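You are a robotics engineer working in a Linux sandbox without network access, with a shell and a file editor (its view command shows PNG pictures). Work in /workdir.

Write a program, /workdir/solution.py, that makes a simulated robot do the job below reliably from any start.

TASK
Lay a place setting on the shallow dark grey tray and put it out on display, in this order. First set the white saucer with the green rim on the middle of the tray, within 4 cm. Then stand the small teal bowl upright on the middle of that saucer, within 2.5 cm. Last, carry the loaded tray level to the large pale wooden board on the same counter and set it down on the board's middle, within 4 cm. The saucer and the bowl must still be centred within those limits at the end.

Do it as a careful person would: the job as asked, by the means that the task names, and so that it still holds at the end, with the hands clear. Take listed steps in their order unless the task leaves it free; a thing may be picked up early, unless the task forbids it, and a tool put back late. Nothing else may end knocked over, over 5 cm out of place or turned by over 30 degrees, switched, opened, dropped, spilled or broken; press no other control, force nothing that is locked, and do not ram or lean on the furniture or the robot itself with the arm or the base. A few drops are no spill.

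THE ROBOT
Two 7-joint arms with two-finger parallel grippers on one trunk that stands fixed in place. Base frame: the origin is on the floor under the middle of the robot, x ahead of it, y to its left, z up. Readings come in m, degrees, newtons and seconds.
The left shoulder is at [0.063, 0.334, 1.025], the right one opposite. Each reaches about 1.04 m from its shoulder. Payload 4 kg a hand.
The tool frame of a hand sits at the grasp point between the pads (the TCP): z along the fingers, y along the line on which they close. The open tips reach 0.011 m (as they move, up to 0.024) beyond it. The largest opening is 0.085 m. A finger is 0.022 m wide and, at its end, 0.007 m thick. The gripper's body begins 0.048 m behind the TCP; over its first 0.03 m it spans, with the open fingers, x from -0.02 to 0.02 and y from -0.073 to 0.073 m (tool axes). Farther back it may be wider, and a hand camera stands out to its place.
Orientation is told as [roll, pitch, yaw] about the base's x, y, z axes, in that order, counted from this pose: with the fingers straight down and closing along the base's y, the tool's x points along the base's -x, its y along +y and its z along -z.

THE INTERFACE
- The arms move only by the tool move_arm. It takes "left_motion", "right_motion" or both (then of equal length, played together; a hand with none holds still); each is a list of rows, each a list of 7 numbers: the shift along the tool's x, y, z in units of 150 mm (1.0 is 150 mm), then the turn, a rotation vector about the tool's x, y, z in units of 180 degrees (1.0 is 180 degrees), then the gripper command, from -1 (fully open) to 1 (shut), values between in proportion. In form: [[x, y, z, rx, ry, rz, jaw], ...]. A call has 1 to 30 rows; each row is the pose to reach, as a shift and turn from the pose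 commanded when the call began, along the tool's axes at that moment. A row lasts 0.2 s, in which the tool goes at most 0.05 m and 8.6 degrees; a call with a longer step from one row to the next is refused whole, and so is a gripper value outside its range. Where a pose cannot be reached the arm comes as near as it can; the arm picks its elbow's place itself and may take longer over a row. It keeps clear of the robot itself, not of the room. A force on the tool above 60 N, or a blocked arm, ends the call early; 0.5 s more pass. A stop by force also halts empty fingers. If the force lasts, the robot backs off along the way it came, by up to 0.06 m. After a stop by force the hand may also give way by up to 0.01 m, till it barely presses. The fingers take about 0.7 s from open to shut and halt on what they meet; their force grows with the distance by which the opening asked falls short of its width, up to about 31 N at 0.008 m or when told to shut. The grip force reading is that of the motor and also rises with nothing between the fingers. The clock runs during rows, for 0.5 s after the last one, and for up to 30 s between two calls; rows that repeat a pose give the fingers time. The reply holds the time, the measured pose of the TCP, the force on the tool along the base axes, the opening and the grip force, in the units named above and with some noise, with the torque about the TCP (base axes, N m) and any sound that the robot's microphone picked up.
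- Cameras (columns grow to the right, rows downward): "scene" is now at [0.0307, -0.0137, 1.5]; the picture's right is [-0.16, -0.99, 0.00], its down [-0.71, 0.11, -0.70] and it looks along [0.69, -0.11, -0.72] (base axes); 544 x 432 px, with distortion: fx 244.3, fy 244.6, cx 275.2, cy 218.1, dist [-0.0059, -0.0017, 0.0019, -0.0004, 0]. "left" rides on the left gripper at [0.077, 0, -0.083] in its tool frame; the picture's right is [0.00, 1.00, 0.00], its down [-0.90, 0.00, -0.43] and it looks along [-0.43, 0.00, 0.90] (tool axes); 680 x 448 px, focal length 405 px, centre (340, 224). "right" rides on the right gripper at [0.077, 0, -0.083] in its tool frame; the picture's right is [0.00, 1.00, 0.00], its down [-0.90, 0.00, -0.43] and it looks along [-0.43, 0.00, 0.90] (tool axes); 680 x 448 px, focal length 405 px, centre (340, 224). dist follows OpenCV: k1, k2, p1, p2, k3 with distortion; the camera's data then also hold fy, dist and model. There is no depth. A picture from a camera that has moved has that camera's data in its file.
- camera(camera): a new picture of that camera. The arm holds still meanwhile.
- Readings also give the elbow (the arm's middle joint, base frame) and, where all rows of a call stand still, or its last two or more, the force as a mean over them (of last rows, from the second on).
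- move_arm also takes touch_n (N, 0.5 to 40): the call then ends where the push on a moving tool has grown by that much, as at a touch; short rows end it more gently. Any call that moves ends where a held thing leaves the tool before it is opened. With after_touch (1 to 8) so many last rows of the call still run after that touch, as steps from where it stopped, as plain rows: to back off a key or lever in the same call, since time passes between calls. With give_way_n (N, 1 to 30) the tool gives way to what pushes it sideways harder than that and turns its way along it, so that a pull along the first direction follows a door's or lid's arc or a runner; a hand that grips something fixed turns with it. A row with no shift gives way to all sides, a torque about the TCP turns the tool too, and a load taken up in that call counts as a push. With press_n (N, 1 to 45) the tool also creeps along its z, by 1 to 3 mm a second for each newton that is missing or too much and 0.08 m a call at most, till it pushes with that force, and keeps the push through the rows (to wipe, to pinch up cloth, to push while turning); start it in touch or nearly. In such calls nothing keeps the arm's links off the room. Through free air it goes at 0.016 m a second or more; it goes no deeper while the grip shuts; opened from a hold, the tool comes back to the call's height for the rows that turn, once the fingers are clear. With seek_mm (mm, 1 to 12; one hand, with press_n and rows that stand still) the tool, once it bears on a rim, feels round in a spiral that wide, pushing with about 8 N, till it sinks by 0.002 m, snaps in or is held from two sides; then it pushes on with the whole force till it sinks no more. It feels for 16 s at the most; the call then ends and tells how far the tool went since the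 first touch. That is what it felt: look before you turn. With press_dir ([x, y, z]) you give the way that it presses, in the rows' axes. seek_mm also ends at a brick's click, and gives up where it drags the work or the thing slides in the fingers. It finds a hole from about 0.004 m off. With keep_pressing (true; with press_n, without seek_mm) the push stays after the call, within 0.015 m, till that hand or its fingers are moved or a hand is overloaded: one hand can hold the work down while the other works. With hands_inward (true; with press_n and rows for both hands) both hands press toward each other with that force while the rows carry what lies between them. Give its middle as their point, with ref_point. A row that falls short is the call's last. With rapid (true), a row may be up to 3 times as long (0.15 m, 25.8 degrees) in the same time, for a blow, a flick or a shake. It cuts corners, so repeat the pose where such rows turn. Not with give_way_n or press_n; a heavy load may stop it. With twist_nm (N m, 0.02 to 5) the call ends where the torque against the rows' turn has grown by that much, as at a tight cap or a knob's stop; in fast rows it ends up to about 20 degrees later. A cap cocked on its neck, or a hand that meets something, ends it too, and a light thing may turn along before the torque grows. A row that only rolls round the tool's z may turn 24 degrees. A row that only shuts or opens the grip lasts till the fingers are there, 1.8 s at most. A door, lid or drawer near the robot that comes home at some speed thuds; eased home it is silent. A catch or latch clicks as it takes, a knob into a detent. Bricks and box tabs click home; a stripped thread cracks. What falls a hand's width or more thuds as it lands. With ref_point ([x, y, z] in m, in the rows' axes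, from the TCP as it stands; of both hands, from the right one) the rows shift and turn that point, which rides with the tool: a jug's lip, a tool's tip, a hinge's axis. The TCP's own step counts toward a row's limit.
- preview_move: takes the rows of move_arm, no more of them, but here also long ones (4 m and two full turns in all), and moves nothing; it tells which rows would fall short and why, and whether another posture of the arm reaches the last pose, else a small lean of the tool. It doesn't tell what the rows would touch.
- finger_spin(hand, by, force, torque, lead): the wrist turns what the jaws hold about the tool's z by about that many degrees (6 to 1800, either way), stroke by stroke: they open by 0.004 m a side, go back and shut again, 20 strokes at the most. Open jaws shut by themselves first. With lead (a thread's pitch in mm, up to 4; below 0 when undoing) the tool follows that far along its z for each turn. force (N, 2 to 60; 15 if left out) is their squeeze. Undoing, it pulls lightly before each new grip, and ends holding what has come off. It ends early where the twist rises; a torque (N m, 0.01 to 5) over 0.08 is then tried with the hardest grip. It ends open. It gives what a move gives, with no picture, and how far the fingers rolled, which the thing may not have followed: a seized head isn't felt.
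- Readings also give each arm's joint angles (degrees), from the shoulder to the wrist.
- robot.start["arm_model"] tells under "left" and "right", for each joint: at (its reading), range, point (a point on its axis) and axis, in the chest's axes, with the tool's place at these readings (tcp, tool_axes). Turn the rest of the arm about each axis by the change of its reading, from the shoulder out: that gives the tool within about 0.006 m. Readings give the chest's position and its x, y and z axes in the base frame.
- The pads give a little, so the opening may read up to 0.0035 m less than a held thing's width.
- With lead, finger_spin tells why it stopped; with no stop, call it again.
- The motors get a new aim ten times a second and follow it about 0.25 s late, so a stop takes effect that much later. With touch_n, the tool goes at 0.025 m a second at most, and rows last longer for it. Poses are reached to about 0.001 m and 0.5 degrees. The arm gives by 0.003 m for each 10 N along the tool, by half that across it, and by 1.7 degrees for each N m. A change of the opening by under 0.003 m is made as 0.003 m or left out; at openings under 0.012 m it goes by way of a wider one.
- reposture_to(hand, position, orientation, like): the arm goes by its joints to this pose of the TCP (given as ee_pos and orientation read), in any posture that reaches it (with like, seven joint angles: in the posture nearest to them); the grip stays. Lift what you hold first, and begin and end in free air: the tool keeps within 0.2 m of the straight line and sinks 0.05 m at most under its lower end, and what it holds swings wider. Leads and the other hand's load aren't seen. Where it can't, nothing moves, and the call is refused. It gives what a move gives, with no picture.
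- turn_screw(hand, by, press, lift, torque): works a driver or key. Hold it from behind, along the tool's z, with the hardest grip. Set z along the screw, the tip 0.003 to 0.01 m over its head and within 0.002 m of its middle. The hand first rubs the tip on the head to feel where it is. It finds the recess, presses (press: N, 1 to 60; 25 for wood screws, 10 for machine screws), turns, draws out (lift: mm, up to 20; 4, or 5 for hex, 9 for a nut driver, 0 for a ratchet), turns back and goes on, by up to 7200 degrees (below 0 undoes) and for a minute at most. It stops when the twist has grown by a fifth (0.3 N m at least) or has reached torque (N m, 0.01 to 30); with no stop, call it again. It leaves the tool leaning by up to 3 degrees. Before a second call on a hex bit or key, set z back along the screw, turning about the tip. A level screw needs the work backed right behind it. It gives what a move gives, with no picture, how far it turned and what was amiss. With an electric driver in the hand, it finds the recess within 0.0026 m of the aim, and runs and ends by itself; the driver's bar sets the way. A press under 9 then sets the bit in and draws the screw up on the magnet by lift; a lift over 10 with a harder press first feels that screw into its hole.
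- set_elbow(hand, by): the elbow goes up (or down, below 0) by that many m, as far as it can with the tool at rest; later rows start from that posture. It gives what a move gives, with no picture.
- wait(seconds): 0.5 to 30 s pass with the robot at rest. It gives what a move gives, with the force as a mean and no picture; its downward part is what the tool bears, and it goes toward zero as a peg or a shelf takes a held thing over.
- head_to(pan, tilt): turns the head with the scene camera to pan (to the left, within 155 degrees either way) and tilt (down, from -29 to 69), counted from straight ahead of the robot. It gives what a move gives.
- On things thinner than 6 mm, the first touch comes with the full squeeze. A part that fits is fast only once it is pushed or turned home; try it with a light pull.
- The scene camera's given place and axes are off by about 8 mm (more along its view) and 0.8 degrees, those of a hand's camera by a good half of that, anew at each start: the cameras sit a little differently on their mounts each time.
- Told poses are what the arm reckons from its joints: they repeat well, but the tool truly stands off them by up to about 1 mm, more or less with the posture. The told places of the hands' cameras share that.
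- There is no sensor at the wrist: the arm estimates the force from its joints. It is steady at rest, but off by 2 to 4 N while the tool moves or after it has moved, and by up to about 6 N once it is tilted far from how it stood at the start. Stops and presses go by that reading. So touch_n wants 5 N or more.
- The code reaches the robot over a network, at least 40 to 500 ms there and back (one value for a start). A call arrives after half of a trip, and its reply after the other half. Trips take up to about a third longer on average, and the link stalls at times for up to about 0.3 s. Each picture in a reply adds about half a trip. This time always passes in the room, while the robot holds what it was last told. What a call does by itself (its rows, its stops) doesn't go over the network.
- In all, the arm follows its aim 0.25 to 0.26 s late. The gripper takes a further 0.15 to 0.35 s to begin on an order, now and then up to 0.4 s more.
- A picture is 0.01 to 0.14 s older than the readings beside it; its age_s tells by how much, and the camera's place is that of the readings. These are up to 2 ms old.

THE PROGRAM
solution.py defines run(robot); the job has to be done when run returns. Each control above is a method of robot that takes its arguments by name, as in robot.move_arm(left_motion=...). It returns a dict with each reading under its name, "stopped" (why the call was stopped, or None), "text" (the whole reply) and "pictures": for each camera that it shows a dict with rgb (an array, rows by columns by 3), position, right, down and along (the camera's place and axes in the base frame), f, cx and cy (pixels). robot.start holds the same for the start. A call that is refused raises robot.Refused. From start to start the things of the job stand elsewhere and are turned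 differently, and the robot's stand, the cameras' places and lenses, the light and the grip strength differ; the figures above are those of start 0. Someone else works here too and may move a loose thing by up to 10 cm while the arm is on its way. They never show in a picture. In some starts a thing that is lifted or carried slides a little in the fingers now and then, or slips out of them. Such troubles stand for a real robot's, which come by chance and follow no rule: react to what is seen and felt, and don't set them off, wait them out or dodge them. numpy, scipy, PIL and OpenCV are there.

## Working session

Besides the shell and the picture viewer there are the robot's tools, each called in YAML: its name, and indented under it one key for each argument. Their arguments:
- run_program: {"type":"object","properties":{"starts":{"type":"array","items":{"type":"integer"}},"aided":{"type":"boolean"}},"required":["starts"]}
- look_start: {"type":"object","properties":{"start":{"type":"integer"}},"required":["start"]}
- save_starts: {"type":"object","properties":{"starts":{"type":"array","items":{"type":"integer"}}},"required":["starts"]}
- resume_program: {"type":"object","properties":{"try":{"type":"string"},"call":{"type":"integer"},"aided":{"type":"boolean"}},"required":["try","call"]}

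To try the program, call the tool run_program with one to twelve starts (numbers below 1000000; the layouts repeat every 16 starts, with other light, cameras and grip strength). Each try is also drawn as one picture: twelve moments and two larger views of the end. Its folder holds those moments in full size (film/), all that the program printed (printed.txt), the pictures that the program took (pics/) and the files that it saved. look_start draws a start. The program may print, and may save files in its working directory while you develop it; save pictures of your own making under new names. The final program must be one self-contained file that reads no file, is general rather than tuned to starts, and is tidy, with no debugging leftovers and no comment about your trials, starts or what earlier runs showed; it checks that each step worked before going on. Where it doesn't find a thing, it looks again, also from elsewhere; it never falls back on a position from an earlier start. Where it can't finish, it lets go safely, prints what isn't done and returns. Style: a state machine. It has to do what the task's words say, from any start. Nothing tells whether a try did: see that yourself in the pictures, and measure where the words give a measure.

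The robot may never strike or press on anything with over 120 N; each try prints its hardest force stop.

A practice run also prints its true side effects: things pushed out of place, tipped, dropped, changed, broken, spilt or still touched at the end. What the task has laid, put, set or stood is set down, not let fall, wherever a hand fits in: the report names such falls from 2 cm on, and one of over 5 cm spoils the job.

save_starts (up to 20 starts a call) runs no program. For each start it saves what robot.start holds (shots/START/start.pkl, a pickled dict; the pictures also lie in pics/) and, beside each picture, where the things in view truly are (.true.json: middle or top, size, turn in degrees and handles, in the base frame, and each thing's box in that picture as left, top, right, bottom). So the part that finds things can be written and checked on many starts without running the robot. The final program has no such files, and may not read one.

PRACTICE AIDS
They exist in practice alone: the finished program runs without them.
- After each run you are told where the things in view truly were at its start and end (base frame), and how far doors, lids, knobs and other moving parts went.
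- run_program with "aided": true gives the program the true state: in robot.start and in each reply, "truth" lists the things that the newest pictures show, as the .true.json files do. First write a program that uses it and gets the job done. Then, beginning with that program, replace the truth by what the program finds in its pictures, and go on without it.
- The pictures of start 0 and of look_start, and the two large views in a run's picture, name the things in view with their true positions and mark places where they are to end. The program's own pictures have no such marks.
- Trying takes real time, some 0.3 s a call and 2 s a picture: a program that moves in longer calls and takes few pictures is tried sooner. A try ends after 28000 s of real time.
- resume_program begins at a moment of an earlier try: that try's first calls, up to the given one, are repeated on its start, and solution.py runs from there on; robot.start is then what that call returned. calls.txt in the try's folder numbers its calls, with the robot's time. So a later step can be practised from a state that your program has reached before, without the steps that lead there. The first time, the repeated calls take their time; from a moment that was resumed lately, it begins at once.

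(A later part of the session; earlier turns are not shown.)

run_program:
  starts: [1008,1009,1010,1011,1012,1013,1014,1015]
  aided: false

```text
start 1008: the program ran to its end; ended at 215 s after 103 calls; force stops 0; side effects: none; picture: runs/022_start1008/film.png
truly, at the start (base frame, m): saucer middle [0.52, 0.25, 0.999], turned -90.0 degrees; cookie sheet middle [0.724, -0.108, 0.924], turned -98.0 degrees; dip bowl middle [0.594, 0.418, 0.94], turned 37.0 degrees; spare shelf board middle [0.564, -0.486, 0.929], turned 2.0 degrees; slow cooker off button middle [0.555, 0.734, 0.998], slid to -0.0 (shut 0.0, open 0.002); slow cooker mode button middle [0.553, 0.778, 0.998], slid to -0.0 (shut 0.0, open 0.002); scoop cup middle [0.52, 0.25, 0.952], turned -90.0 degrees
truly, at the end (base frame, m): saucer middle [0.56, -0.487, 0.958], turned -118.0 degrees; cookie sheet middle [0.562, -0.488, 0.954], turned -113.0 degrees; dip bowl middle [0.559, -0.486, 0.982], turned 9.0 degrees; spare shelf board middle [0.564, -0.486, 0.929], turned 2.0 degrees; slow cooker lid middle [0.715, 0.765, 1.152], turned -90.0 degrees
truly, parts that move: slow cooker off button slides from 0 (shut) to 2 (open) mm: -0 at the start, -0 to -0 on the way, -0 at the end; slow cooker mode button slides from 0 (shut) to 2 (open) mm: -0 at the start, -0 to -0 on the way, -0 at the end; cutlery stack top drawer slides from 0 (shut) to 410 (open) mm: 0 at the start, 0 to 0 on the way, 0 at the end; end cabinet drawer slides from 0 (shut) to 410 (open) mm: 0 at the start, 0 to 0 on the way, 0 at the end; cutlery stack middle drawer slides from 0 (shut) to 410 (open) mm: 0 at the start, 0 to 0 on the way, 0 at the end; erase button slides from 0 (shut)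 to 2 (open) mm: -0 at the start, -0 to -0 on the way, -0 at the end; play button slides from 0 (shut) to 2 (open) mm: -0 at the start, -0 to -0 on the way, -0 at the end
   0.0 s  set_up
  49.9 s  choose
  saucer on the tray: no
  bowl on the saucer: no
  tray on the board: no
  49.9 s  take_dish
  84.9 s  carry_dish
  90.2 s  lay_saucer
 100.7 s  leave_dish
 104.2 s  look
 108.3 s  choose
  saucer on the tray: 3 mm off
  bowl on the saucer: no
  tray on the board: no
 108.3 s  take_dish
 128.9 s  carry_dish
 137.6 s  stand_bowl
 144.5 s  leave_dish
 147.9 s  look
 156.4 s  choose
  saucer on the tray: 3 mm off
  bowl on the saucer: 4 mm off
  tray on the board: no
 156.4 s  take_tray
 185.8 s  carry_tray
 191.4 s  lower_tray
 201.7 s  look
 214.9 s  choose
  saucer on the tray: 7 mm off
  bowl on the saucer: 4 mm off
  tray on the board: 7 mm off
done

start 1009: the program ran to its end; ended at 278 s after 142 calls; force stops 0; side effects: none; picture: runs/022_start1009/film.png
truly, at the start (base frame, m): saucer middle [0.52, 0.3, 0.999], turned -90.0 degrees; cookie sheet middle [0.61, 0.037, 0.924], turned 176.0 degrees; dip bowl middle [0.768, 0.456, 0.94], turned 41.0 degrees; spare shelf board middle [0.57, -0.36, 0.929], turned 96.0 degrees; scoop cup middle [0.52, 0.3, 0.952], turned -90.0 degrees
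truly, at the end (base frame, m): saucer middle [0.569, -0.359, 0.958], turned -95.0 degrees; cookie sheet middle [0.569, -0.359, 0.954], turned 175.0 degrees; dip bowl middle [0.567, -0.357, 0.982], turned 42.0 degrees; spare shelf board middle [0.57, -0.36, 0.929], turned 96.0 degrees; scoop cup middle [0.52, 0.3, 0.952], turned -90.0 degrees
truly, parts that move: cutlery stack top drawer slides from 0 (shut) to 410 (open) mm: 0 at the start, 0 to 0 on the way, 0 at the end; end cabinet drawer slides from 0 (shut) to 410 (open) mm: 0 at the start, 0 to 0 on the way, 0 at the end; slow cooker off button slides from 0 (shut) to 2 (open) mm: -0 at the start, -0 to -0 on the way, -0 at the end; erase button slides from 0 (shut) to 2 (open) mm: -0 at the start, -0 to -0 on the way, -0 at the end; play button slides from 0 (shut) to 2 (open) mm: -0 at the start, -0 to -0 on the way, -0 at the end
   0.0 s  set_up
  50.4 s  choose
  saucer on the tray: no
  bowl on the saucer: no
  tray on the board: no
  50.4 s  take_dish
  81.3 s  carry_dish
  85.8 s  lay_saucer
  96.3 s  leave_dish
  99.9 s  look
 104.1 s  choose
  saucer on the tray: 1 mm off
  bowl on the saucer: no
  tray on the board: no
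 104.1 s  take_dish
 123.1 s  carry_dish
 129.3 s  stand_bowl
 136.4 s  leave_dish
 139.7 s  look
 147.4 s  choose
  saucer on the tray: 2 mm off
  bowl on the saucer: 2 mm off
  tray on the board: no
 147.4 s  take_tray
 175.2 s  carry_tray
  setback: stopped in row 8 (left hand): the held thing left the tool; the commanded pose is now the measured one
 177.7 s  let_go
 184.4 s  look_closer
 209.8 s  choose
  saucer on the tray: 1 mm off
  bowl on the saucer: 4 mm off
  tray on the board: no
 209.8 s  take_tray
 250.6 s  carry_tray
 255.0 s  lower_tray
 265.0 s  look
 277.6 s  choose
  saucer on the tray: 3 mm off
  bowl on the saucer: 1 mm off
  tray on the board: 2 mm off
done

start 1010: the program ran to its end; ended at 276 s after 140 calls; force stops 0; side effects: none; picture: runs/022_start1010/film.png
truly, at the start (base frame, m): saucer middle [0.47, 0.3, 0.999], turned -90.0 degrees; cookie sheet middle [0.613, 0.023, 0.924], turned -87.0 degrees; dip bowl middle [0.582, 0.243, 0.94], turned 82.0 degrees; spare shelf board middle [0.555, -0.346, 0.929], turned 105.0 degrees; scoop cup middle [0.47, 0.3, 0.952], turned -90.0 degrees
truly, at the end (base frame, m): saucer middle [0.558, -0.347, 0.958], turned -98.0 degrees; cookie sheet middle [0.553, -0.346, 0.954], turned -86.0 degrees; dip bowl middle [0.559, -0.349, 0.982], turned 82.0 degrees; spare shelf board middle [0.555, -0.346, 0.929], turned 105.0 degrees; scoop cup middle [0.47, 0.3, 0.952], turned -90.0 degrees; slow cooker lid middle [0.665, 0.815, 1.152], turned -90.0 degrees
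truly, parts that move: cutlery stack top drawer slides from 0 (shut) to 410 (open) mm: 0 at the start, 0 to 0 on the way, 0 at the end; end cabinet drawer slides from 0 (shut) to 410 (open) mm: 0 at the start, 0 to 0 on the way, 0 at the end; slow cooker off button slides from 0 (shut) to 2 (open) mm: -0 at the start, -0 to -0 on the way, -0 at the end
   0.0 s  set_up
  48.5 s  choose
  saucer on the tray: no
  bowl on the saucer: no
  tray on the board: no
  48.5 s  take_dish
  82.7 s  carry_dish
  87.2 s  lay_saucer
  97.4 s  leave_dish
 100.9 s  look
 104.9 s  choose
  saucer on the tray: 2 mm off
  bowl on the saucer: no
  tray on the board: no
 104.9 s  take_dish
 126.6 s  carry_dish
 130.4 s  stand_bowl
 136.9 s  leave_dish
 140.2 s  look
 148.1 s  choose
  saucer on the tray: 2 mm off
  bowl on the saucer: 4 mm off
  tray on the board: no
 148.1 s  take_tray
  setback: stopped in row 11 (right hand): the held thing left the tool; the commanded pose is now the measured one
 175.0 s  let_go
 183.7 s  look_closer
 203.4 s  choose
  saucer on the tray: 5 mm off
  bowl on the saucer: 3 mm off
  tray on the board: no
 203.4 s  take_tray
 241.4 s  carry_tray
 246.8 s  lower_tray
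 258.5 s  look
 276.0 s  choose
  saucer on the tray: 2 mm off
  bowl on the saucer: 6 mm off
  tray on the board: 0 mm off
done

start 1011: the program ran to its end; ended at 199 s after 103 calls; force stops 0; side effects: none; picture: runs/022_start1011/film.png
truly, at the start (base frame, m): saucer middle [0.47, 0.3, 0.999], turned -90.0 degrees; cookie sheet middle [0.604, 0.036, 0.924], turned -70.0 degrees; dip bowl middle [0.736, 0.426, 0.94], turned 32.0 degrees; spare shelf board middle [0.575, -0.343, 0.929], turned -93.0 degrees; scoop cup middle [0.47, 0.3, 0.952], turned -90.0 degrees
truly, at the end (base frame, m): saucer middle [0.577, -0.345, 0.958], turned -121.0 degrees; cookie sheet middle [0.576, -0.344, 0.954], turned -85.0 degrees; dip bowl middle [0.574, -0.345, 0.982], turned 18.0 degrees; spare shelf board middle [0.575, -0.343, 0.929], turned -93.0 degrees; scoop cup middle [0.47, 0.3, 0.952], turned -90.0 degrees; slow cooker lid middle [0.665, 0.815, 1.152], turned -90.0 degrees
truly, parts that move: cutlery stack top drawer slides from 0 (shut) to 410 (open) mm: 0 at the start, 0 to 0 on the way, 0 at the end; end cabinet drawer slides from 0 (shut) to 410 (open) mm: 0 at the start, 0 to 0 on the way, 0 at the end; slow cooker off button slides from 0 (shut) to 2 (open) mm: -0 at the start, -0 to -0 on the way, -0 at the end
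   0.0 s  set_up
  45.2 s  choose
  saucer on the tray: no
  bowl on the saucer: no
  tray on the board: no
  45.2 s  take_dish
  74.5 s  carry_dish
  78.8 s  lay_saucer
  88.7 s  leave_dish
  92.0 s  look
  96.0 s  choose
  saucer on the tray: 2 mm off
  bowl on the saucer: no
  tray on the board: no
  96.0 s  take_dish
 113.4 s  carry_dish
 119.1 s  stand_bowl
 125.4 s  leave_dish
 128.5 s  look
 135.7 s  choose
  saucer on the tray: 1 mm off
  bowl on the saucer: 3 mm off
  tray on the board: no
 135.7 s  take_tray
 162.9 s  carry_tray
 168.1 s  lower_tray
 179.2 s  look
 198.8 s  choose
  saucer on the tray: 2 mm off
  bowl on the saucer: 1 mm off
  tray on the board: 2 mm off
done

start 1012: the program ran to its end; ended at 235 s after 100 calls; force stops 0; side effects: none; picture: runs/022_start1012/film.png
truly, at the start (base frame, m): saucer middle [0.42, 0.3, 0.999], turned -90.0 degrees; cookie sheet middle [0.559, -0.033, 0.924], turned 83.0 degrees; dip bowl middle [0.682, 0.451, 0.94], turned -177.0 degrees; spare shelf board middle [0.573, -0.407, 0.929], turned 86.0 degrees; scoop cup middle [0.42, 0.3, 0.952], turned -90.0 degrees
truly, at the end (base frame, m): saucer middle [0.574, -0.406, 0.958], turned -136.0 degrees; cookie sheet middle [0.572, -0.405, 0.954], turned 53.0 degrees; dip bowl middle [0.576, -0.407, 0.982], turned 152.0 degrees; spare shelf board middle [0.573, -0.407, 0.929], turned 86.0 degrees; slow cooker lid middle [0.615, 0.815, 1.152], turned -90.0 degrees; scoop cup middle [0.42, 0.3, 0.952], turned -90.0 degrees; stoneware crock middle [0.615, 0.815, 1.033], turned -87.0 degrees; slow cooker middle [0.61, 0.815, 1.003], turned -87.0 degrees
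truly, parts that move: cutlery stack top drawer slides from 0 (shut) to 410 (open) mm: 0 at the start, 0 to 0 on the way, 0 at the end; end cabinet drawer slides from 0 (shut) to 410 (open) mm: 0 at the start, 0 to 0 on the way, 0 at the end; erase button slides from 0 (shut) to 2 (open) mm: -0 at the start, -0 to -0 on the way, -0 at the end; play button slides from 0 (shut) to 2 (open) mm: -0 at the start, -0 to -0 on the way, -0 at the end; slow cooker off button slides from 0 (shut) to 2 (open) mm: -0 at the start, -0 to -0 on the way, -0 at the end
   0.0 s  set_up
  59.5 s  choose
  saucer on the tray: no
  bowl on the saucer: no
  tray on the board: no
  59.5 s  take_dish
  93.3 s  carry_dish
  99.1 s  lay_saucer
 111.6 s  leave_dish
 115.8 s  look
 120.3 s  choose
  saucer on the tray: 1 mm off
  bowl on the saucer: no
  tray on the board: no
 120.3 s  take_dish
 143.4 s  carry_dish
 150.5 s  stand_bowl
 159.4 s  leave_dish
 163.3 s  look
 172.9 s  choose
  saucer on the tray: 2 mm off
  bowl on the saucer: 6 mm off
  tray on the board: no
 172.9 s  take_tray
 206.5 s  carry_tray
 212.6 s  lower_tray
 225.0 s  look
 233.8 s  choose
  saucer on the tray: 7 mm off
  bowl on the saucer: 11 mm off
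  tray on the board: 9 mm off
done

start 1013: the program ran to its end; ended at 244 s after 128 calls; force stops 0; side effects: none; picture: runs/022_start1013/film.png
truly, at the start (base frame, m): saucer middle [0.42, 0.35, 0.999], turned -90.0 degrees; cookie sheet middle [0.682, 0.038, 0.924], turned 11.0 degrees; dip bowl middle [0.639, 0.375, 0.94], turned 100.0 degrees; spare shelf board middle [0.455, -0.416, 0.929], turned -172.0 degrees; scoop cup middle [0.42, 0.35, 0.952], turned -90.0 degrees; end cabinet drawer middle [0.516, -0.206, 0.757], slid to 0.0 (shut 0.0, open 0.41); cutlery stack top drawer middle [0.522, 0.484, 0.759], slid to 0.0 (shut 0.0, open 0.41)
truly, at the end (base frame, m): saucer middle [0.454, -0.418, 0.958], turned -118.0 degrees; cookie sheet middle [0.454, -0.417, 0.954], turned -4.0 degrees; dip bowl middle [0.453, -0.42, 0.982], turned 84.0 degrees; spare shelf board middle [0.455, -0.416, 0.929], turned -172.0 degrees; scoop cup middle [0.42, 0.35, 0.952], turned -90.0 degrees
truly, parts that move: end cabinet drawer slides from 0 (shut) to 410 (open) mm: 0 at the start, 0 to 0 on the way, 0 at the end; cutlery stack top drawer slides from 0 (shut) to 410 (open) mm: 0 at the start, 0 to 0 on the way, 0 at the end; erase button slides from 0 (shut) to 2 (open) mm: -0 at the start, -0 to -0 on the way, -0 at the end; play button slides from 0 (shut) to 2 (open) mm: -0 at the start, -0 to -0 on the way, -0 at the end; slow cooker off button slides from 0 (shut) to 2 (open) mm: -0 at the start, -0 to -0 on the way, -0 at the end; cutlery stack middle drawer slides from 0 (shut) to 410 (open) mm: 0 at the start, 0 to 0 on the way, 0 at the end
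   0.0 s  set_up
  47.9 s  choose
  saucer on the tray: no
  bowl on the saucer: no
  tray on the board: no
  47.9 s  take_dish
  81.4 s  carry_dish
  86.6 s  lay_saucer
  96.8 s  leave_dish
 100.2 s  look
 104.3 s  choose
  saucer on the tray: 1 mm off
  bowl on the saucer: no
  tray on the board: no
 104.3 s  take_dish
  the bowl is not where it was
 116.4 s  look_closer
 134.6 s  choose
  saucer on the tray: 1 mm off
  bowl on the saucer: no
  tray on the board: no
 134.6 s  take_dish
 164.2 s  carry_dish
 169.1 s  stand_bowl
 175.8 s  leave_dish
 179.1 s  look
 190.8 s  choose
  saucer on the tray: 2 mm off
  bowl on the saucer: 3 mm off
  tray on the board: no
 190.8 s  take_tray
 218.2 s  carry_tray
 224.9 s  lower_tray
 233.5 s  look
 244.3 s  choose
  saucer on the tray: 2 mm off
  bowl on the saucer: 5 mm off
  tray on the board: 0 mm off
done

start 1014: the program ran to its end; ended at 220 s after 100 calls; force stops 0; side effects: none; picture: runs/022_start1014/film.png
truly, at the start (base frame, m): saucer middle [0.47, 0.35, 0.999], turned -90.0 degrees; cookie sheet middle [0.49, 0.087, 0.924], turned 90.0 degrees; dip bowl middle [0.735, 0.449, 0.94], turned -7.0 degrees; spare shelf board middle [0.597, -0.292, 0.929], turned -102.0 degrees; scoop cup middle [0.47, 0.35, 0.952], turned -90.0 degrees; cutlery stack top drawer middle [0.572, 0.484, 0.759], slid to 0.0 (shut 0.0, open 0.41); end cabinet drawer middle [0.566, -0.206, 0.757], slid to 0.0 (shut 0.0, open 0.41)
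truly, at the end (base frame, m): saucer middle [0.597, -0.293, 0.958], turned -107.0 degrees; cookie sheet middle [0.597, -0.292, 0.954], turned 75.0 degrees; dip bowl middle [0.595, -0.293, 0.982], turned -19.0 degrees; spare shelf board middle [0.597, -0.292, 0.929], turned -102.0 degrees; scoop cup middle [0.47, 0.35, 0.952], turned -90.0 degrees
truly, parts that move: cutlery stack top drawer slides from 0 (shut) to 410 (open) mm: 0 at the start, 0 to 0 on the way, 0 at the end; end cabinet drawer slides from 0 (shut) to 410 (open) mm: 0 at the start, 0 to 0 on the way, 0 at the end; slow cooker off button slides from 0 (shut) to 2 (open) mm: -0 at the start, -0 to -0 on the way, -0 at the end; erase button slides from 0 (shut) to 2 (open) mm: -0 at the start, -0 to -0 on the way, -0 at the end
   0.0 s  set_up
  53.5 s  choose
  saucer on the tray: no
  bowl on the saucer: no
  tray on the board: no
  53.5 s  take_dish
  90.1 s  carry_dish
  94.5 s  lay_saucer
 105.9 s  leave_dish
 109.9 s  look
 114.4 s  choose
  saucer on the tray: 2 mm off
  bowl on the saucer: no
  tray on the board: no
 114.4 s  take_dish
 135.5 s  carry_dish
 141.7 s  stand_bowl
 149.4 s  leave_dish
 153.1 s  look
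 161.2 s  choose
  saucer on the tray: 4 mm off
  bowl on the saucer: 0 mm off
  tray on the board: no
 161.2 s  take_tray
 191.9 s  carry_tray
 198.6 s  lower_tray
 211.0 s  look
 219.3 s  choose
  saucer on the tray: 5 mm off
  bowl on the saucer: 3 mm off
  tray on the board: 3 mm off
done

start 1015: the program ran to its end; ended at 297 s after 129 calls; force stops 0; side effects: none; picture: runs/022_start1015/film.png
truly, at the start (base frame, m): saucer middle [0.42, 0.3, 0.999], turned -90.0 degrees; cookie sheet middle [0.517, 0.038, 0.924], turned -76.0 degrees; dip bowl middle [0.592, 0.302, 0.94], turned -17.0 degrees; spare shelf board middle [0.561, -0.334, 0.929], turned -84.0 degrees; scoop cup middle [0.42, 0.3, 0.952], turned -90.0 degrees; end cabinet drawer middle [0.516, -0.256, 0.757], slid to 0.0 (shut 0.0, open 0.41)
truly, at the end (base frame, m): saucer middle [0.563, -0.338, 0.958], turned -106.0 degrees; cookie sheet middle [0.56, -0.335, 0.954], turned -91.0 degrees; dip bowl middle [0.564, -0.339, 0.982], turned -31.0 degrees; spare shelf board middle [0.561, -0.334, 0.929], turned -84.0 degrees; scoop cup middle [0.42, 0.3, 0.952], turned -90.0 degrees; stoneware crock middle [0.615, 0.815, 1.033], turned -87.0 degrees; slow cooker middle [0.61, 0.815, 1.003], turned -87.0 degrees
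truly, parts that move: end cabinet drawer slides from 0 (shut) to 410 (open) mm: 0 at the start, 0 to 0 on the way, 0 at the end; cutlery stack top drawer slides from 0 (shut) to 410 (open) mm: 0 at the start, 0 to 0 on the way, 0 at the end; erase button slides from 0 (shut) to 2 (open) mm: -0 at the start, -0 to -0 on the way, -0 at the end; play button slides from 0 (shut) to 2 (open) mm: -0 at the start, -0 to -0 on the way, -0 at the end; slow cooker off button slides from 0 (shut) to 2 (open) mm: -0 at the start, -0 to -0 on the way, -0 at the end
   0.0 s  set_up
  57.8 s  choose
  saucer on the tray: no
  bowl on the saucer: no
  tray on the board: no
  57.8 s  take_dish
  92.6 s  carry_dish
  97.5 s  lay_saucer
 111.0 s  leave_dish
 115.1 s  look
 119.8 s  choose
  saucer on the tray: 3 mm off
  bowl on the saucer: no
  tray on the board: no
 119.8 s  take_dish
  the bowl is not where it was
 136.8 s  look_closer
 164.4 s  choose
  saucer on the tray: 4 mm off
  bowl on the saucer: no
  tray on the board: no
 164.4 s  take_dish
 199.4 s  carry_dish
 204.3 s  stand_bowl
 213.1 s  leave_dish
 217.1 s  look
 225.1 s  choose
  saucer on the tray: 3 mm off
  bowl on the saucer: 4 mm off
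  tray on the board: no
 225.1 s  take_tray
 259.2 s  carry_tray
 265.3 s  lower_tray
 280.1 s  look
 296.3 s  choose
  saucer on the tray: 3 mm off
  bowl on the saucer: 5 mm off
  tray on the board: 1 mm off
done
```

View /workdir/runs/022_start1009/film.png

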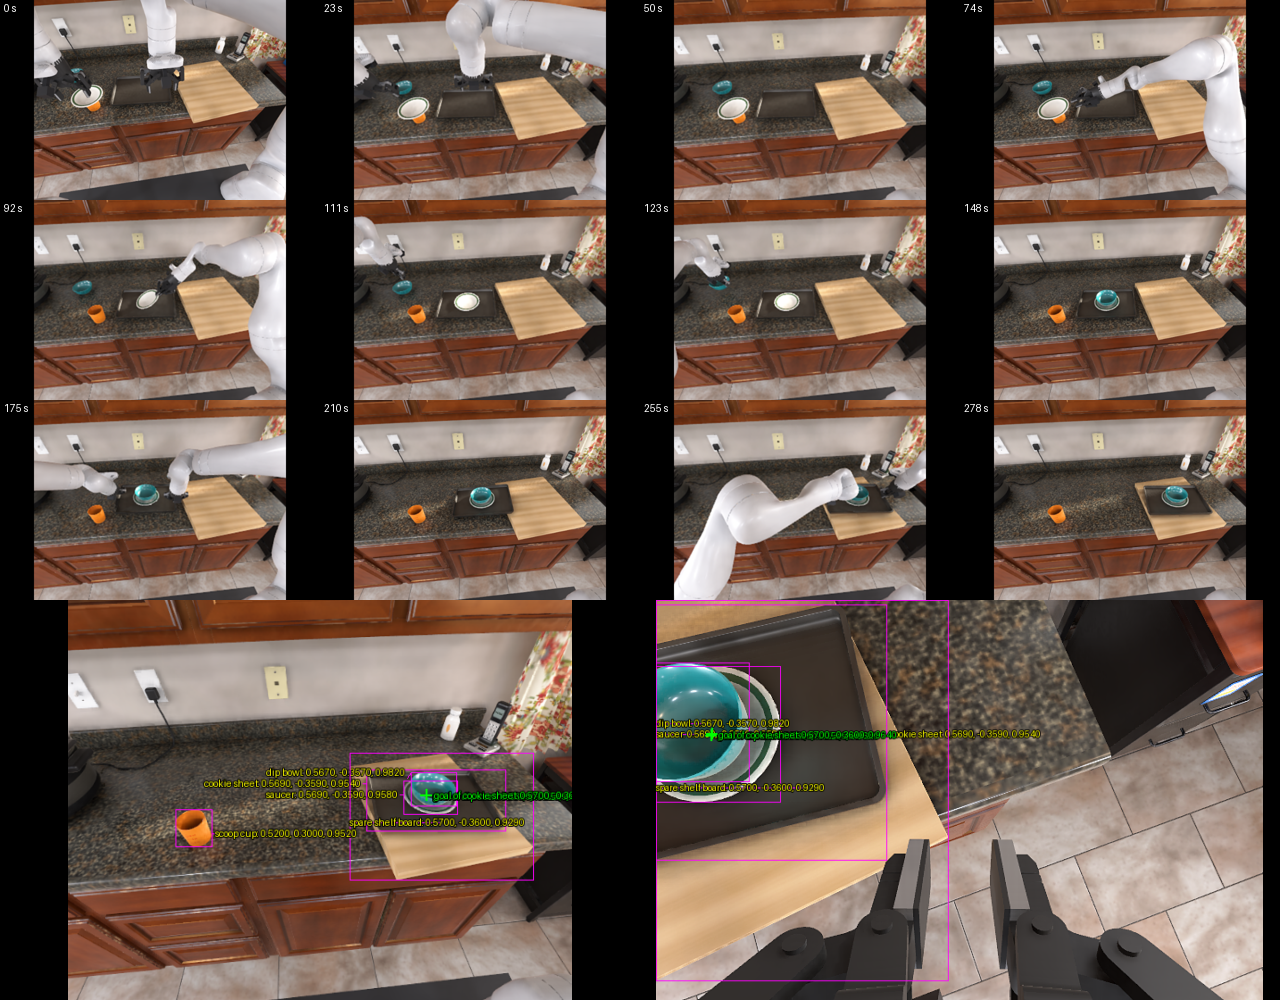

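View /workdir/runs/022_start1010/film.png

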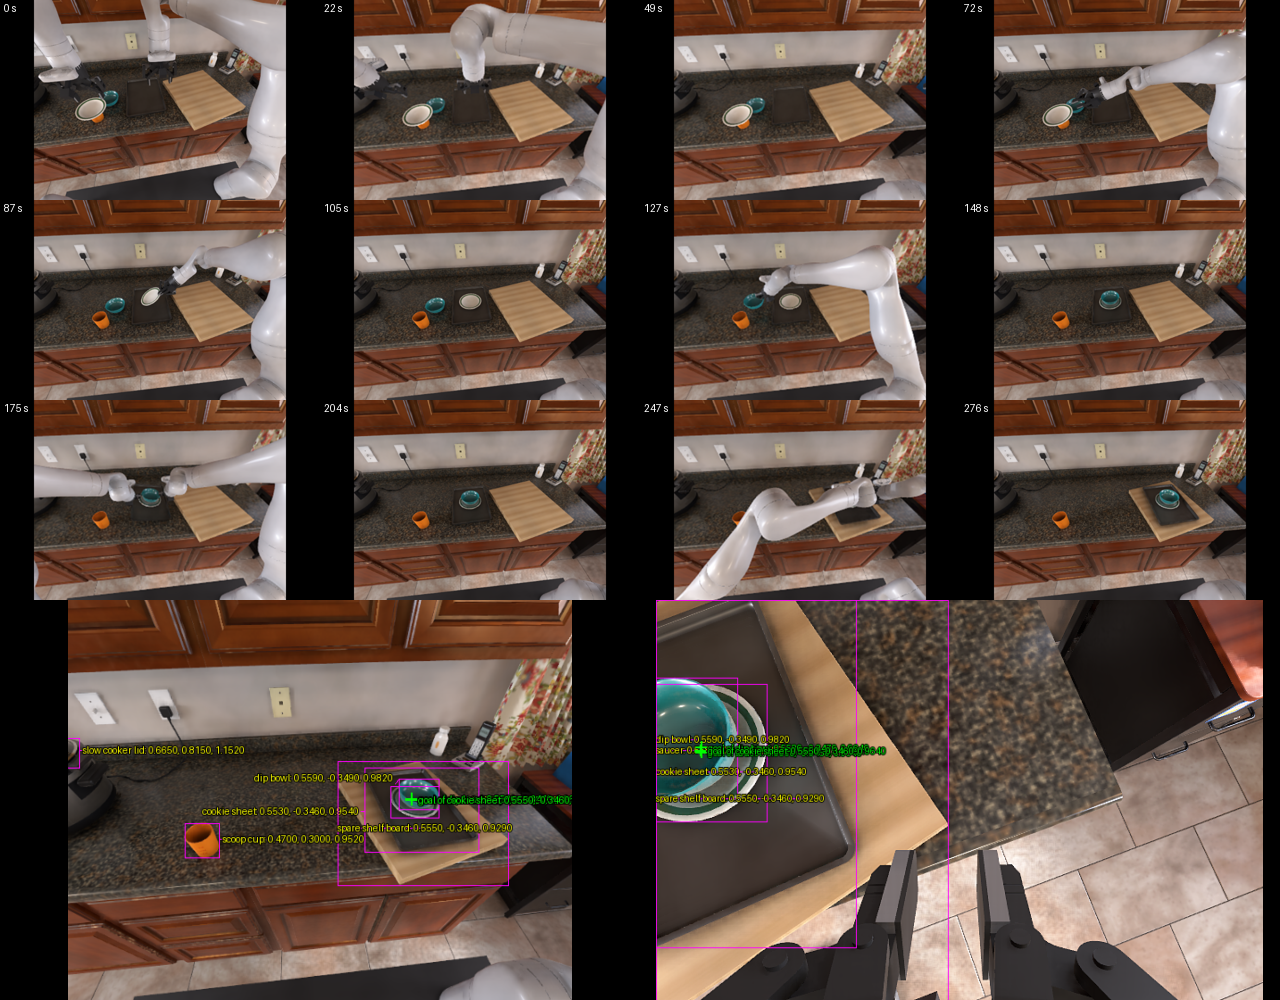

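```bash
cd /workdir; md5sum solution.py; ls runs/022_start1009; for d in runs/021_start100* runs/022_start10*; do echo "== $d"; grep -h -E "setback|not where|NOT|not done" $d/printed.txt; done; sed -n 60,90p runs/022_start1009/calls.txt | cut -c1-220
```

```text
3c735910b06af5a8105c7bbd19b502a2  solution.py
calls.txt
film
film.png
pics
printed.txt
solution.py
== runs/021_start1000
  setback: the board is out of reach with this grip
== runs/021_start1001
  setback: stopped in row 7 (left hand): the held thing left the tool; the commanded pose is now the measured one
  setback: stopped in row 8 (left hand): the held thing left the tool; the commanded pose is now the measured one
== runs/021_start1002
== runs/021_start1003
== runs/021_start1004
== runs/021_start1005
  the bowl is not where it was
== runs/021_start1006
== runs/021_start1007
  the bowl is not where it was
  setback: stopped in row 7 (left hand): the held thing left the tool; the commanded pose is now the measured one
== runs/022_start1008
== runs/022_start1009
  setback: stopped in row 8 (left hand): the held thing left the tool; the commanded pose is now the measured one
== runs/022_start1010
  setback: stopped in row 11 (right hand): the held thing left the tool; the commanded pose is now the measured one
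== runs/022_start1011
== runs/022_start1012
== runs/022_start1013
  the bowl is not where it was
== runs/022_start1014
== runs/022_start1015
  the bowl is not where it was
60 123.4 s preview_move
61 129.3 s move_arm
62 129.5 s camera
63 129.8 s camera
64 131.4 s move_arm
65 134.7 s move_arm
66 136.4 s move_arm
67 138.3 s move_arm
68 139.7 s move_arm
69 139.9 s preview_move
70 144.0 s move_arm
71 147.4 s reposture_to
72 147.5 s camera
73 152.0 s preview_move
74 152.2 s preview_move
75 152.4 s preview_move
76 156.3 s move_arm
77 156.5 s camera
78 156.7 s camera
79 157.0 s camera
80 164.3 s move_arm
81 164.4 s camera
82 164.7 s camera
83 165.0 s camera
84 170.4 s move_arm
85 172.3 s move_arm
86 175.2 s move_arm
87 175.3 s preview_move
88 177.7 s move_arm
89 179.3 s move_arm
90 181.0 s move_arm
```

```bash
cd /workdir; sed -n 1,480p solution.py
```

```text
"""Lay a saucer and a bowl on a tray, then carry the tray to a wooden board.

A state machine (see Job). After each step the things are found anew and the first step that is
not done is chosen, so that one check covers misplaced, moved and slipped things alike:

    set_up, look, look_closer -> choose
    choose -> take_dish -> carry_dish -> lay_saucer or stand_bowl -> leave_dish -> look
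    choose -> slide_saucer -> leave_dish -> look
    choose -> take_tray -> carry_tray -> lower_tray -> look
    choose -> end
    any setback -> let_go -> look_closer

Poses are 4 x 4 matrices in the base frame. A thing's pose is the middle of its foot, z up.
"""
from dataclasses import dataclass
from itertools import combinations, product

import cv2
import numpy as np
from scipy.ndimage import gaussian_filter1d
from scipy.optimize import least_squares, linprog
from scipy.spatial.transform import Rotation

# The kitchen (m). Depths count from the counter's front edge, which is measured.
COUNTER_Z = 0.914
COUNTER_DEPTH = 0.60
CABINET_DEPTH, CABINET_Z = 0.308, 1.335

# The things (m).
SAUCER_RADIUS, SAUCER_HEIGHT = 0.0765, 0.0205
BOWL_RADIUS, BOWL_HEIGHT = 0.0585, 0.051
CUP_RADIUS, CUP_HEIGHT = 0.036, 0.075
TRAY_HALF, TRAY_HEIGHT = np.array([0.115, 0.165]), 0.020
BOARD_HALF, BOARD_HEIGHT = np.array([0.18, 0.21]), 0.030
TRAY_FLOOR, SAUCER_WELL = 0.004, 0.008

# The robot (m).
HANDS = ("left", "right")
CAMERAS = ("scene", *HANDS)
SIDE = {"left": 1, "right": -1}
SHOULDER = np.array([0.063, 0.334, 1.025])
UPPER_ARM, FOREARM, WRIST_TO_TCP = 0.421, 0.314, 0.3095
FULL_OPENING, FINGER_REACH, FINGER_HALF_WIDTH = 0.085, 0.0248, 0.011
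FINGERS_DOWN = np.diag([-1.0, 1.0, -1.0])
UP = np.array([0.0, 0.0, 1.0])


class Setback(Exception):
    """A step went wrong; looking again and retrying may still get it done."""


# ---------------------------------------------------------------------------------- geometry

def unit(v):
    return np.asarray(v, float) / np.linalg.norm(v)


def heading(degrees):
    return np.array([np.cos(np.radians(degrees)), np.sin(np.radians(degrees)), 0.0])


def turn(axis, degrees):
    return Rotation.from_rotvec(unit(axis) * np.radians(degrees)).as_matrix()


def pose(position, axes=np.eye(3)):
    result = np.eye(4)
    result[:3, :3], result[:3, 3] = axes, position
    return result


def level_pose(x, y, z, yaw=0.0):
    return pose([x, y, z], turn(UP, yaw))


def tool_pose(position, roll, pitch, yaw):
    """The pose of a tool whose orientation is told as the robot tells it."""
    turned = Rotation.from_euler("xyz", [roll, pitch, yaw], degrees=True)
    return pose(position, turned.as_matrix() @ FINGERS_DOWN)


def moved(start, shift):
    return pose(start[:3, 3] + shift, start[:3, :3])


def raised(start, height):
    return moved(start, UP * height)


def backed(tool, distance):
    return moved(tool, -distance * tool[:3, 2])


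def placed(frame, points):
    return points @ frame[:3, :3].T + frame[:3, 3]


def local(frame, points):
    return (points - frame[:3, 3]) @ frame[:3, :3]


def rotvec(a, b):
    return Rotation.from_matrix(a[:3, :3].T @ b[:3, :3]).as_rotvec()


def angle_between(a, b):
    return np.degrees(np.linalg.norm(rotvec(a, b)))


def distance(a, b):
    return np.linalg.norm(a[:3, 3] - b[:3, 3])


def offset(a, b):
    """The level distance between two poses."""
    return np.linalg.norm(a[:2, 3] - b[:2, 3])


def yaw_of(frame):
    return np.degrees(np.arctan2(frame[1, 0], frame[0, 0]))


def blend(a, b, share):
    axes = a[:3, :3] @ Rotation.from_rotvec(rotvec(a, b) * share).as_matrix()
    return pose(a[:3, 3] + (b[:3, 3] - a[:3, 3]) * share, axes)


def steps_needed(a, b, step, swing):
    return max(1, int(np.ceil(max(distance(a, b) / step, angle_between(a, b) / swing))))


def densified(keys, step=0.04, swing=15.0):
    poses = [keys[0]]
    for a, b in zip(keys, keys[1:]):
        count = steps_needed(a, b, step, swing)
        poses += [blend(a, b, (k + 1) / count) for k in range(count)]
    return poses


def eased(count):
    """Shares of a way in equal times, starting and ending softly (peak speed 1.5 x the mean)."""
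    t = np.arange(1, count + 1) / count
    return t * t * (3 - 2 * t)


# -------------------------------------------------------------------------------------- arms

class Arms:
    """Moves the hands through base-frame poses and keeps the newest readings."""

    MAX_ROWS = 30
    RESTING = [0, -22, 33, 98, 4, 66, 13]

    def __init__(self, robot):
        self.robot = robot
        self.readings = robot.start
        self.aim = {hand: self.measured(hand) for hand in HANDS}
        self.opening = {hand: FULL_OPENING for hand in HANDS}

    def measured(self, hand):
        return tool_pose(self.readings[f"{hand}_ee_pos"], *self.readings[f"{hand}_orientation"])

    def gap(self, hand):
        return self.readings[f"{hand}_finger_gap"]

    def holds(self, hand):
        """Whether the shut fingers have a rim between them."""
        return self.opening[hand] == 0 and 0.0012 < self.gap(hand) < 0.02

    def rows(self, hand, poses):
        aim, jaw = self.aim[hand], 1 - 2 * self.opening[hand] / FULL_OPENING
        return [[*(local(aim, p[:3, 3]) / 0.15).tolist(), *(rotvec(aim, p) / np.pi).tolist(), jaw]
                for p in poses]

    def can_follow(self, routes):
        """Whether the hands reach all of their key poses (equally many a hand) in order."""
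        motions = {f"{hand}_motion": self.rows(hand, keys) for hand, keys in routes.items()}
        try:
            return "fall short" not in self.robot.preview_move(**motions)["text"]
        except self.robot.Refused:
            return False

    def play(self, paths, **options):
        """Runs a pose per row for each hand; returns why that was stopped, or None."""
        length = len(next(iter(paths.values())))
        for first in range(0, length, self.MAX_ROWS):
            part = {hand: path[first:first + self.MAX_ROWS] for hand, path in paths.items()}
            motions = {f"{hand}_motion": self.rows(hand, poses) for hand, poses in part.items()}
            self.readings = self.robot.move_arm(**motions, **options)
            stopped = self.readings["stopped"]
            for hand, poses in part.items():
                actual = self.measured(hand)
                if distance(actual, poses[-1]) > 0.015 or angle_between(actual, poses[-1]) > 5:
                    stopped = stopped or f"the {hand} hand fell short"
            for hand, poses in part.items():
                self.aim[hand] = self.measured(hand) if stopped else poses[-1]
            if stopped:
                return stopped
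        return None

    def glide(self, routes, step=0.04, swing=7.0, **options):
        """Goes straight from key pose to key pose, by at most step (m) and swing (deg) a row."""
        paths = {hand: [self.aim[hand]] for hand in routes}
        for keys in zip(*routes.values()):
            ends = {hand: (paths[hand][-1], key) for hand, key in zip(routes, keys)}
            count = max(steps_needed(a, b, step, swing) for a, b in ends.values())
            for hand, (a, b) in ends.items():
                paths[hand] += [blend(a, b, (k + 1) / count) for k in range(count)]
        return self.play({hand: path[1:] + path[-1:] for hand, path in paths.items()}, **options)

    def go(self, routes, **options):
        """Like glide, for moves that have to arrive."""
        stopped = self.glide(routes, **options)
        if stopped:
            raise Setback(stopped)

    def rest(self, hand):
        """Brings an arm that is high and clear to its parked pose and its resting posture."""
        target = parked(hand)
        angles = Rotation.from_matrix(target[:3, :3] @ FINGERS_DOWN).as_euler("xyz", degrees=True)
        for _ in range(2):
            if np.abs(np.subtract(self.readings[f"{hand}_joint angles"], self.RESTING)).max() < 20:
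                return
            try:
                self.readings = self.robot.reposture_to(hand=hand, position=target[:3, 3].tolist(),
                                                        orientation=angles.tolist(), like=self.RESTING)
                self.aim[hand] = self.measured(hand)
            except self.robot.Refused:
                self.glide({hand: [target]})

    def turn_head(self, pan, tilt):
        self.readings = self.robot.head_to(pan=pan, tilt=tilt)

    def set_fingers(self, hands, opening):
        for hand in hands:
            self.opening[hand] = opening
        self.play({hand: [self.aim[hand]] * 3 for hand in hands})


# ---------------------------------------------------------------------------------- planning

def hand_spheres(opening):
    """Spheres (x, y, z, radius) in the tool frame that cover hand, camera and wrist."""
    half = opening / 2
    tip = FINGER_REACH - 0.014 * (opening / FULL_OPENING) ** 3
    finger = [(0.0075, half + 0.0035, tip - 0.0035, 0.0035), (0.006, half + 0.005, tip - 0.02, 0.005),
              (0.005, half + 0.009, tip - 0.037, 0.009), (0.007, half + 0.026, tip - 0.05, 0.007),
              (0.007, 0.041 + 0.6 * half, -0.045 - 0.4 * half, 0.008),
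              (0.007, 0.055 + 0.2 * half, -0.063 - 0.55 * half, 0.008)]
    spheres = [(sx * x, sy * y, z, r) for x, y, z, r in finger for sx in (1, -1) for sy in (1, -1)]
    spheres += [(0, 0, -0.055, 0.02), (0, 0, -0.085, 0.037), (0, 0, -0.115, 0.04)]
    spheres += [(0, 0, z, 0.048) for z in (-0.15, -0.19, -0.23, -0.27)]
    spheres += [(0, 0, -WRIST_TO_TCP, 0.062), (0.082, 0, -0.097, 0.028),
                (0.056, 0.03, -0.15, 0.024), (0.056, -0.03, -0.15, 0.024)]
    return np.array(spheres)


def elbow_of(hand, wrist):
    """Where the elbow is when it stands highest."""
    shoulder = SHOULDER * [1, SIDE[hand], 1]
    span = min(np.linalg.norm(wrist - shoulder), UPPER_ARM + FOREARM)
    along = unit(wrist - shoulder)
    ahead = (UPPER_ARM ** 2 - FOREARM ** 2 + span ** 2) / (2 * span)
    aside = np.sqrt(max(UPPER_ARM ** 2 - ahead ** 2, 0))
    return shoulder + ahead * along + aside * unit(UP - along * along[2])


def strain(hand, tool):
    """A cost that grows as a tool pose nears the limits of the arm; infinite beyond them."""
    wrist = backed(tool, WRIST_TO_TCP)[:3, 3]
    stretch = wrist - SHOULDER * [1, SIDE[hand], 1]
    span = np.linalg.norm(stretch)
    if not 0.28 < span < 0.725 or np.hypot(*wrist[:2]) < 0.16:
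        return np.inf
    forearm, across = unit(wrist - elbow_of(hand, wrist)), unit(np.cross(UP, stretch))
    wrist_turn = np.column_stack([np.cross(across, forearm), across, forearm]).T @ tool[:3, :3]
    bend = np.degrees(np.arccos(np.clip(wrist_turn[2, 2], -1, 1)))
    twist = np.degrees(np.arctan2(wrist_turn[0, 1] - wrist_turn[1, 0],
                                  -wrist_turn[0, 0] - wrist_turn[1, 1]))
    excess = [(span - 0.62) / 0.07, (0.42 - span) / 0.08, (bend - 80) / 25, (abs(twist) - 60) / 60,
              (0.26 - wrist[0]) / 0.15]
    return float(np.sum(np.maximum(excess, 0) ** 2))


def box(frame, half, height):
    """The distance function of a box that stands on a pose."""
    def gap(points):
        beyond = np.abs(local(frame, points) - UP * height / 2) - [*half, height / 2]
        return np.linalg.norm(np.maximum(beyond, 0), axis=-1) + np.minimum(beyond.max(-1), 0)
    return gap


def drum(frame, radius, height):
    """The distance function of a cylinder that stands on a pose."""
    def gap(points):
        p = local(frame, points)
        beyond = np.stack([np.hypot(p[..., 0], p[..., 1]) - radius,
                           np.abs(p[..., 2] - height / 2) - height / 2], -1)
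        return np.linalg.norm(np.maximum(beyond, 0), axis=-1) + np.minimum(beyond.max(-1), 0)
    return gap


def pan(frame):
    """The distance function of the tray: a box less its hollow."""
    outside = box(frame, TRAY_HALF, TRAY_HEIGHT)
    hollow = box(frame @ pose(UP * TRAY_FLOOR), TRAY_HALF - 0.009, 1.0)
    return lambda points: np.maximum(outside(points), -hollow(points))


SOLIDS = {
    "saucer": lambda frame: drum(frame, SAUCER_RADIUS, SAUCER_HEIGHT),
    "bowl": lambda frame: drum(frame, BOWL_RADIUS + 0.002, BOWL_HEIGHT),
    "cup": lambda frame: drum(frame, CUP_RADIUS, CUP_HEIGHT),
    "tray": pan,
    "board": lambda frame: box(frame, BOARD_HALF, BOARD_HEIGHT),
}


class Room:
    """The furniture and the things as last seen."""

    def __init__(self):
        self.front = None
        self.things = {}

    def __getitem__(self, name):
        return self.things[name]

    def obstacles(self, without=()):
        """Pairs of a distance function and the clearance that is wanted from it."""
        def block(near, far, right, left, low, high):
            middle = [self.front + (near + far) / 2, (right + left) / 2, low]
            return box(pose(middle), [(far - near) / 2, (left - right) / 2], high - low)

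        counter = block(-0.012, 1, -2, 2, 0, COUNTER_Z)
        cabinets = block(CABINET_DEPTH, 1, -2, 2, CABINET_Z, 3)
        wall = block(COUNTER_DEPTH, 1, -2, 2, 0, 3)
        cooker_corner = block(0.138, 1, 0.58, 2, 0, COUNTER_Z + 0.22)
        phone_corner = block(0.398, 1, -2, -0.55, 0, COUNTER_Z + 0.18)
        fixed = [(counter, 0.008)] + [(b, 0.04) for b in (cabinets, wall, cooker_corner, phone_corner)]
        return fixed + [(SOLIDS[name](frame), 0.04 if name == "cup" else 0.015)
                        for name, frame in self.things.items() if name not in without]


def crowding(spheres, poses, obstacles):
    """A cost for spheres that come close to obstacles at these poses; infinite at a collision."""
    centres = np.stack([placed(p, spheres[:, :3]) for p in poses])
    cost = 0.0
    for gap, wanted in obstacles:
        least = (gap(centres) - spheres[:, 3]).min()
        if least < -0.002:
            return np.inf
        cost += 6 * max(0.0, 1 - least / wanted) ** 2
    return cost


def hand_cost(hand, poses, opening, obstacles):
    cost = max(strain(hand, p) for p in poses)
    return cost + crowding(hand_spheres(opening), poses, obstacles) if cost < np.inf else cost


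def rim_grip(azimuth, radius, height, dip, depth, side, lean=0.0):
    """The tool pose, in a thing's frame, that pinches its wall.

    The rim lies at this radius and height, and azimuth points from there to the middle. The wall
    falls inward by dip; the pads reach depth down it, leaning within its plane. side tells which
    way round the hand is.
    """
    inward = heading(azimuth)
    down = inward * np.cos(np.radians(dip)) - UP * np.sin(np.radians(dip))
    normal = np.cross(down, np.cross(UP, inward))
    axes = turn(normal, lean) @ np.column_stack([np.cross(side * normal, down), side * normal, down])
    pad = FINGER_REACH - depth / 2
    corner = depth / 2 * np.cos(np.radians(lean)) + FINGER_HALF_WIDTH * abs(np.sin(np.radians(lean)))
    return pose(UP * height - inward * radius + down * (depth - corner) - axes[:, 2] * pad, axes)


# Height, dip and depth of the pinches on the saucer.
FULL_PINCH = (0.020, 23, 0.022)  # along its wall, where there is room under it
SCOOP_PINCH = (0.0245, 35, 0.016)  # where it lies on a surface
EDGE_PINCH = (0.020, 35, 0.009)  # short of a bowl that stands on it
LAYING_PINCH = (0.0353, 50, 0.0271)  # steep enough to clear the tray's wall


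def saucer_grip(azimuth, pinch, side):
    return rim_grip(azimuth, SAUCER_RADIUS, *pinch, side)


@dataclass
class Transfer:
    """How one hand moves a dish, by tool poses in the dish's frame."""
    hand: str
    take: np.ndarray
    puts: list
    cost: float


@dataclass
class Haul:
    """How both hands move the tray: tool poses in its frame, and its yaw on the board."""
    grips: dict
    yaw: float
    cost: float


STANDOFF = 0.05
TAKE_OPENING = {"saucer": 0.030, "bowl": 0.038, "tray": 0.028}
SCOOP_OPENING = 0.018
LEAVE_OPENING = {"saucer": SCOOP_OPENING, "bowl": 0.022, "tray": 0.022}
HOVER = {"saucer": 0.075, "bowl": 0.03}
AZIMUTHS = range(0, 360, 15)


def parked(hand):
    return tool_pose([0.34, 0.56 * SIDE[hand], 1.22], 0, 35, 180 + 20 * SIDE[hand])


def lookout(hand, x, y, pitch, yaw):
    """Where a hand looks from, beside the other one and above all things; y lies between the two."""
    axes = turn([0, 1, 0], -pitch) @ turn(UP, yaw * SIDE[hand]) @ FINGERS_DOWN
    return pose([x, y + 0.18 * SIDE[hand], 1.145], axes)


def approach_keys(tool):
    """The poses by which a hand comes to a grip: above, before and at it."""
    before = backed(tool, STANDOFF)
    return [raised(before, max(0.03, COUNTER_Z + 0.17 - before[2, 3])), before, tool]


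def free_routes(room, hand, start, end, opening):
    """Collision-free key poses for an empty hand from start to end, best first."""
    obstacles, routes = room.obstacles(), []
    for back, lift in product((0, 0.08, 0.16), (0, 0.06, 0.12)):
        keys = [moved(blend(start, end, share), [-back, 0, lift]) for share in (0.25, 0.75)] + [end]
        poses = densified([start] + keys)[1:]
        cost = crowding(hand_spheres(opening), poses, obstacles) + 12 * (back + lift)
        routes.append((cost + min(5, max(strain(hand, key) for key in keys[:2])), keys))
    return [keys for cost, keys in sorted(routes, key=lambda route: route[0]) if cost < np.inf]


def is_perched(saucer):
    return saucer[2, 3] > COUNTER_Z + CUP_HEIGHT - 0.02


def is_within(saucer, tray):
    """Whether the saucer's foot is inside the tray's walls."""
    return np.all(np.abs(local(tray, saucer[:3, 3])) < [*(TRAY_HALF - 0.045), 0.02])


def take_opening(room, name):
    lying = name == "saucer" and not is_perched(room[name])
    return SCOOP_OPENING if lying else TAKE_OPENING[name]


def dish_goal(room, name):
    frame, height = (room["tray"], TRAY_FLOOR) if name == "saucer" else (room["saucer"], SAUCER_WELL)
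    return pose(placed(frame, UP * height))


def dish_styles(name):
    """A cost and two lists of grips, one per azimuth: for taking the dish and for putting it down."""
    for side in (1, -1):
        if name == "saucer":
            puts = [saucer_grip(a, LAYING_PINCH, side) for a in AZIMUTHS]
            for cost, pinch in ((0, FULL_PINCH), (20, SCOOP_PINCH)):
                yield cost, [saucer_grip(a, pinch, side) for a in AZIMUTHS], puts
        else:
            for lean in (0, 20, 40):
                grips = [rim_grip(a, BOWL_RADIUS - 0.0015, BOWL_HEIGHT, 72, 0.027, side, side * lean)
                         for a in AZIMUTHS]
                yield 0, grips, grips


def put_costs(room, name, hand, puts):
    obstacles, goal = room.obstacles(without=[name, "saucer"]), dish_goal(room, name)
    return np.array([hand_cost(hand, approach_keys(goal @ put), LEAVE_OPENING[name], obstacles)
                     for put in puts])


def swing_costs(tool, grips):
```

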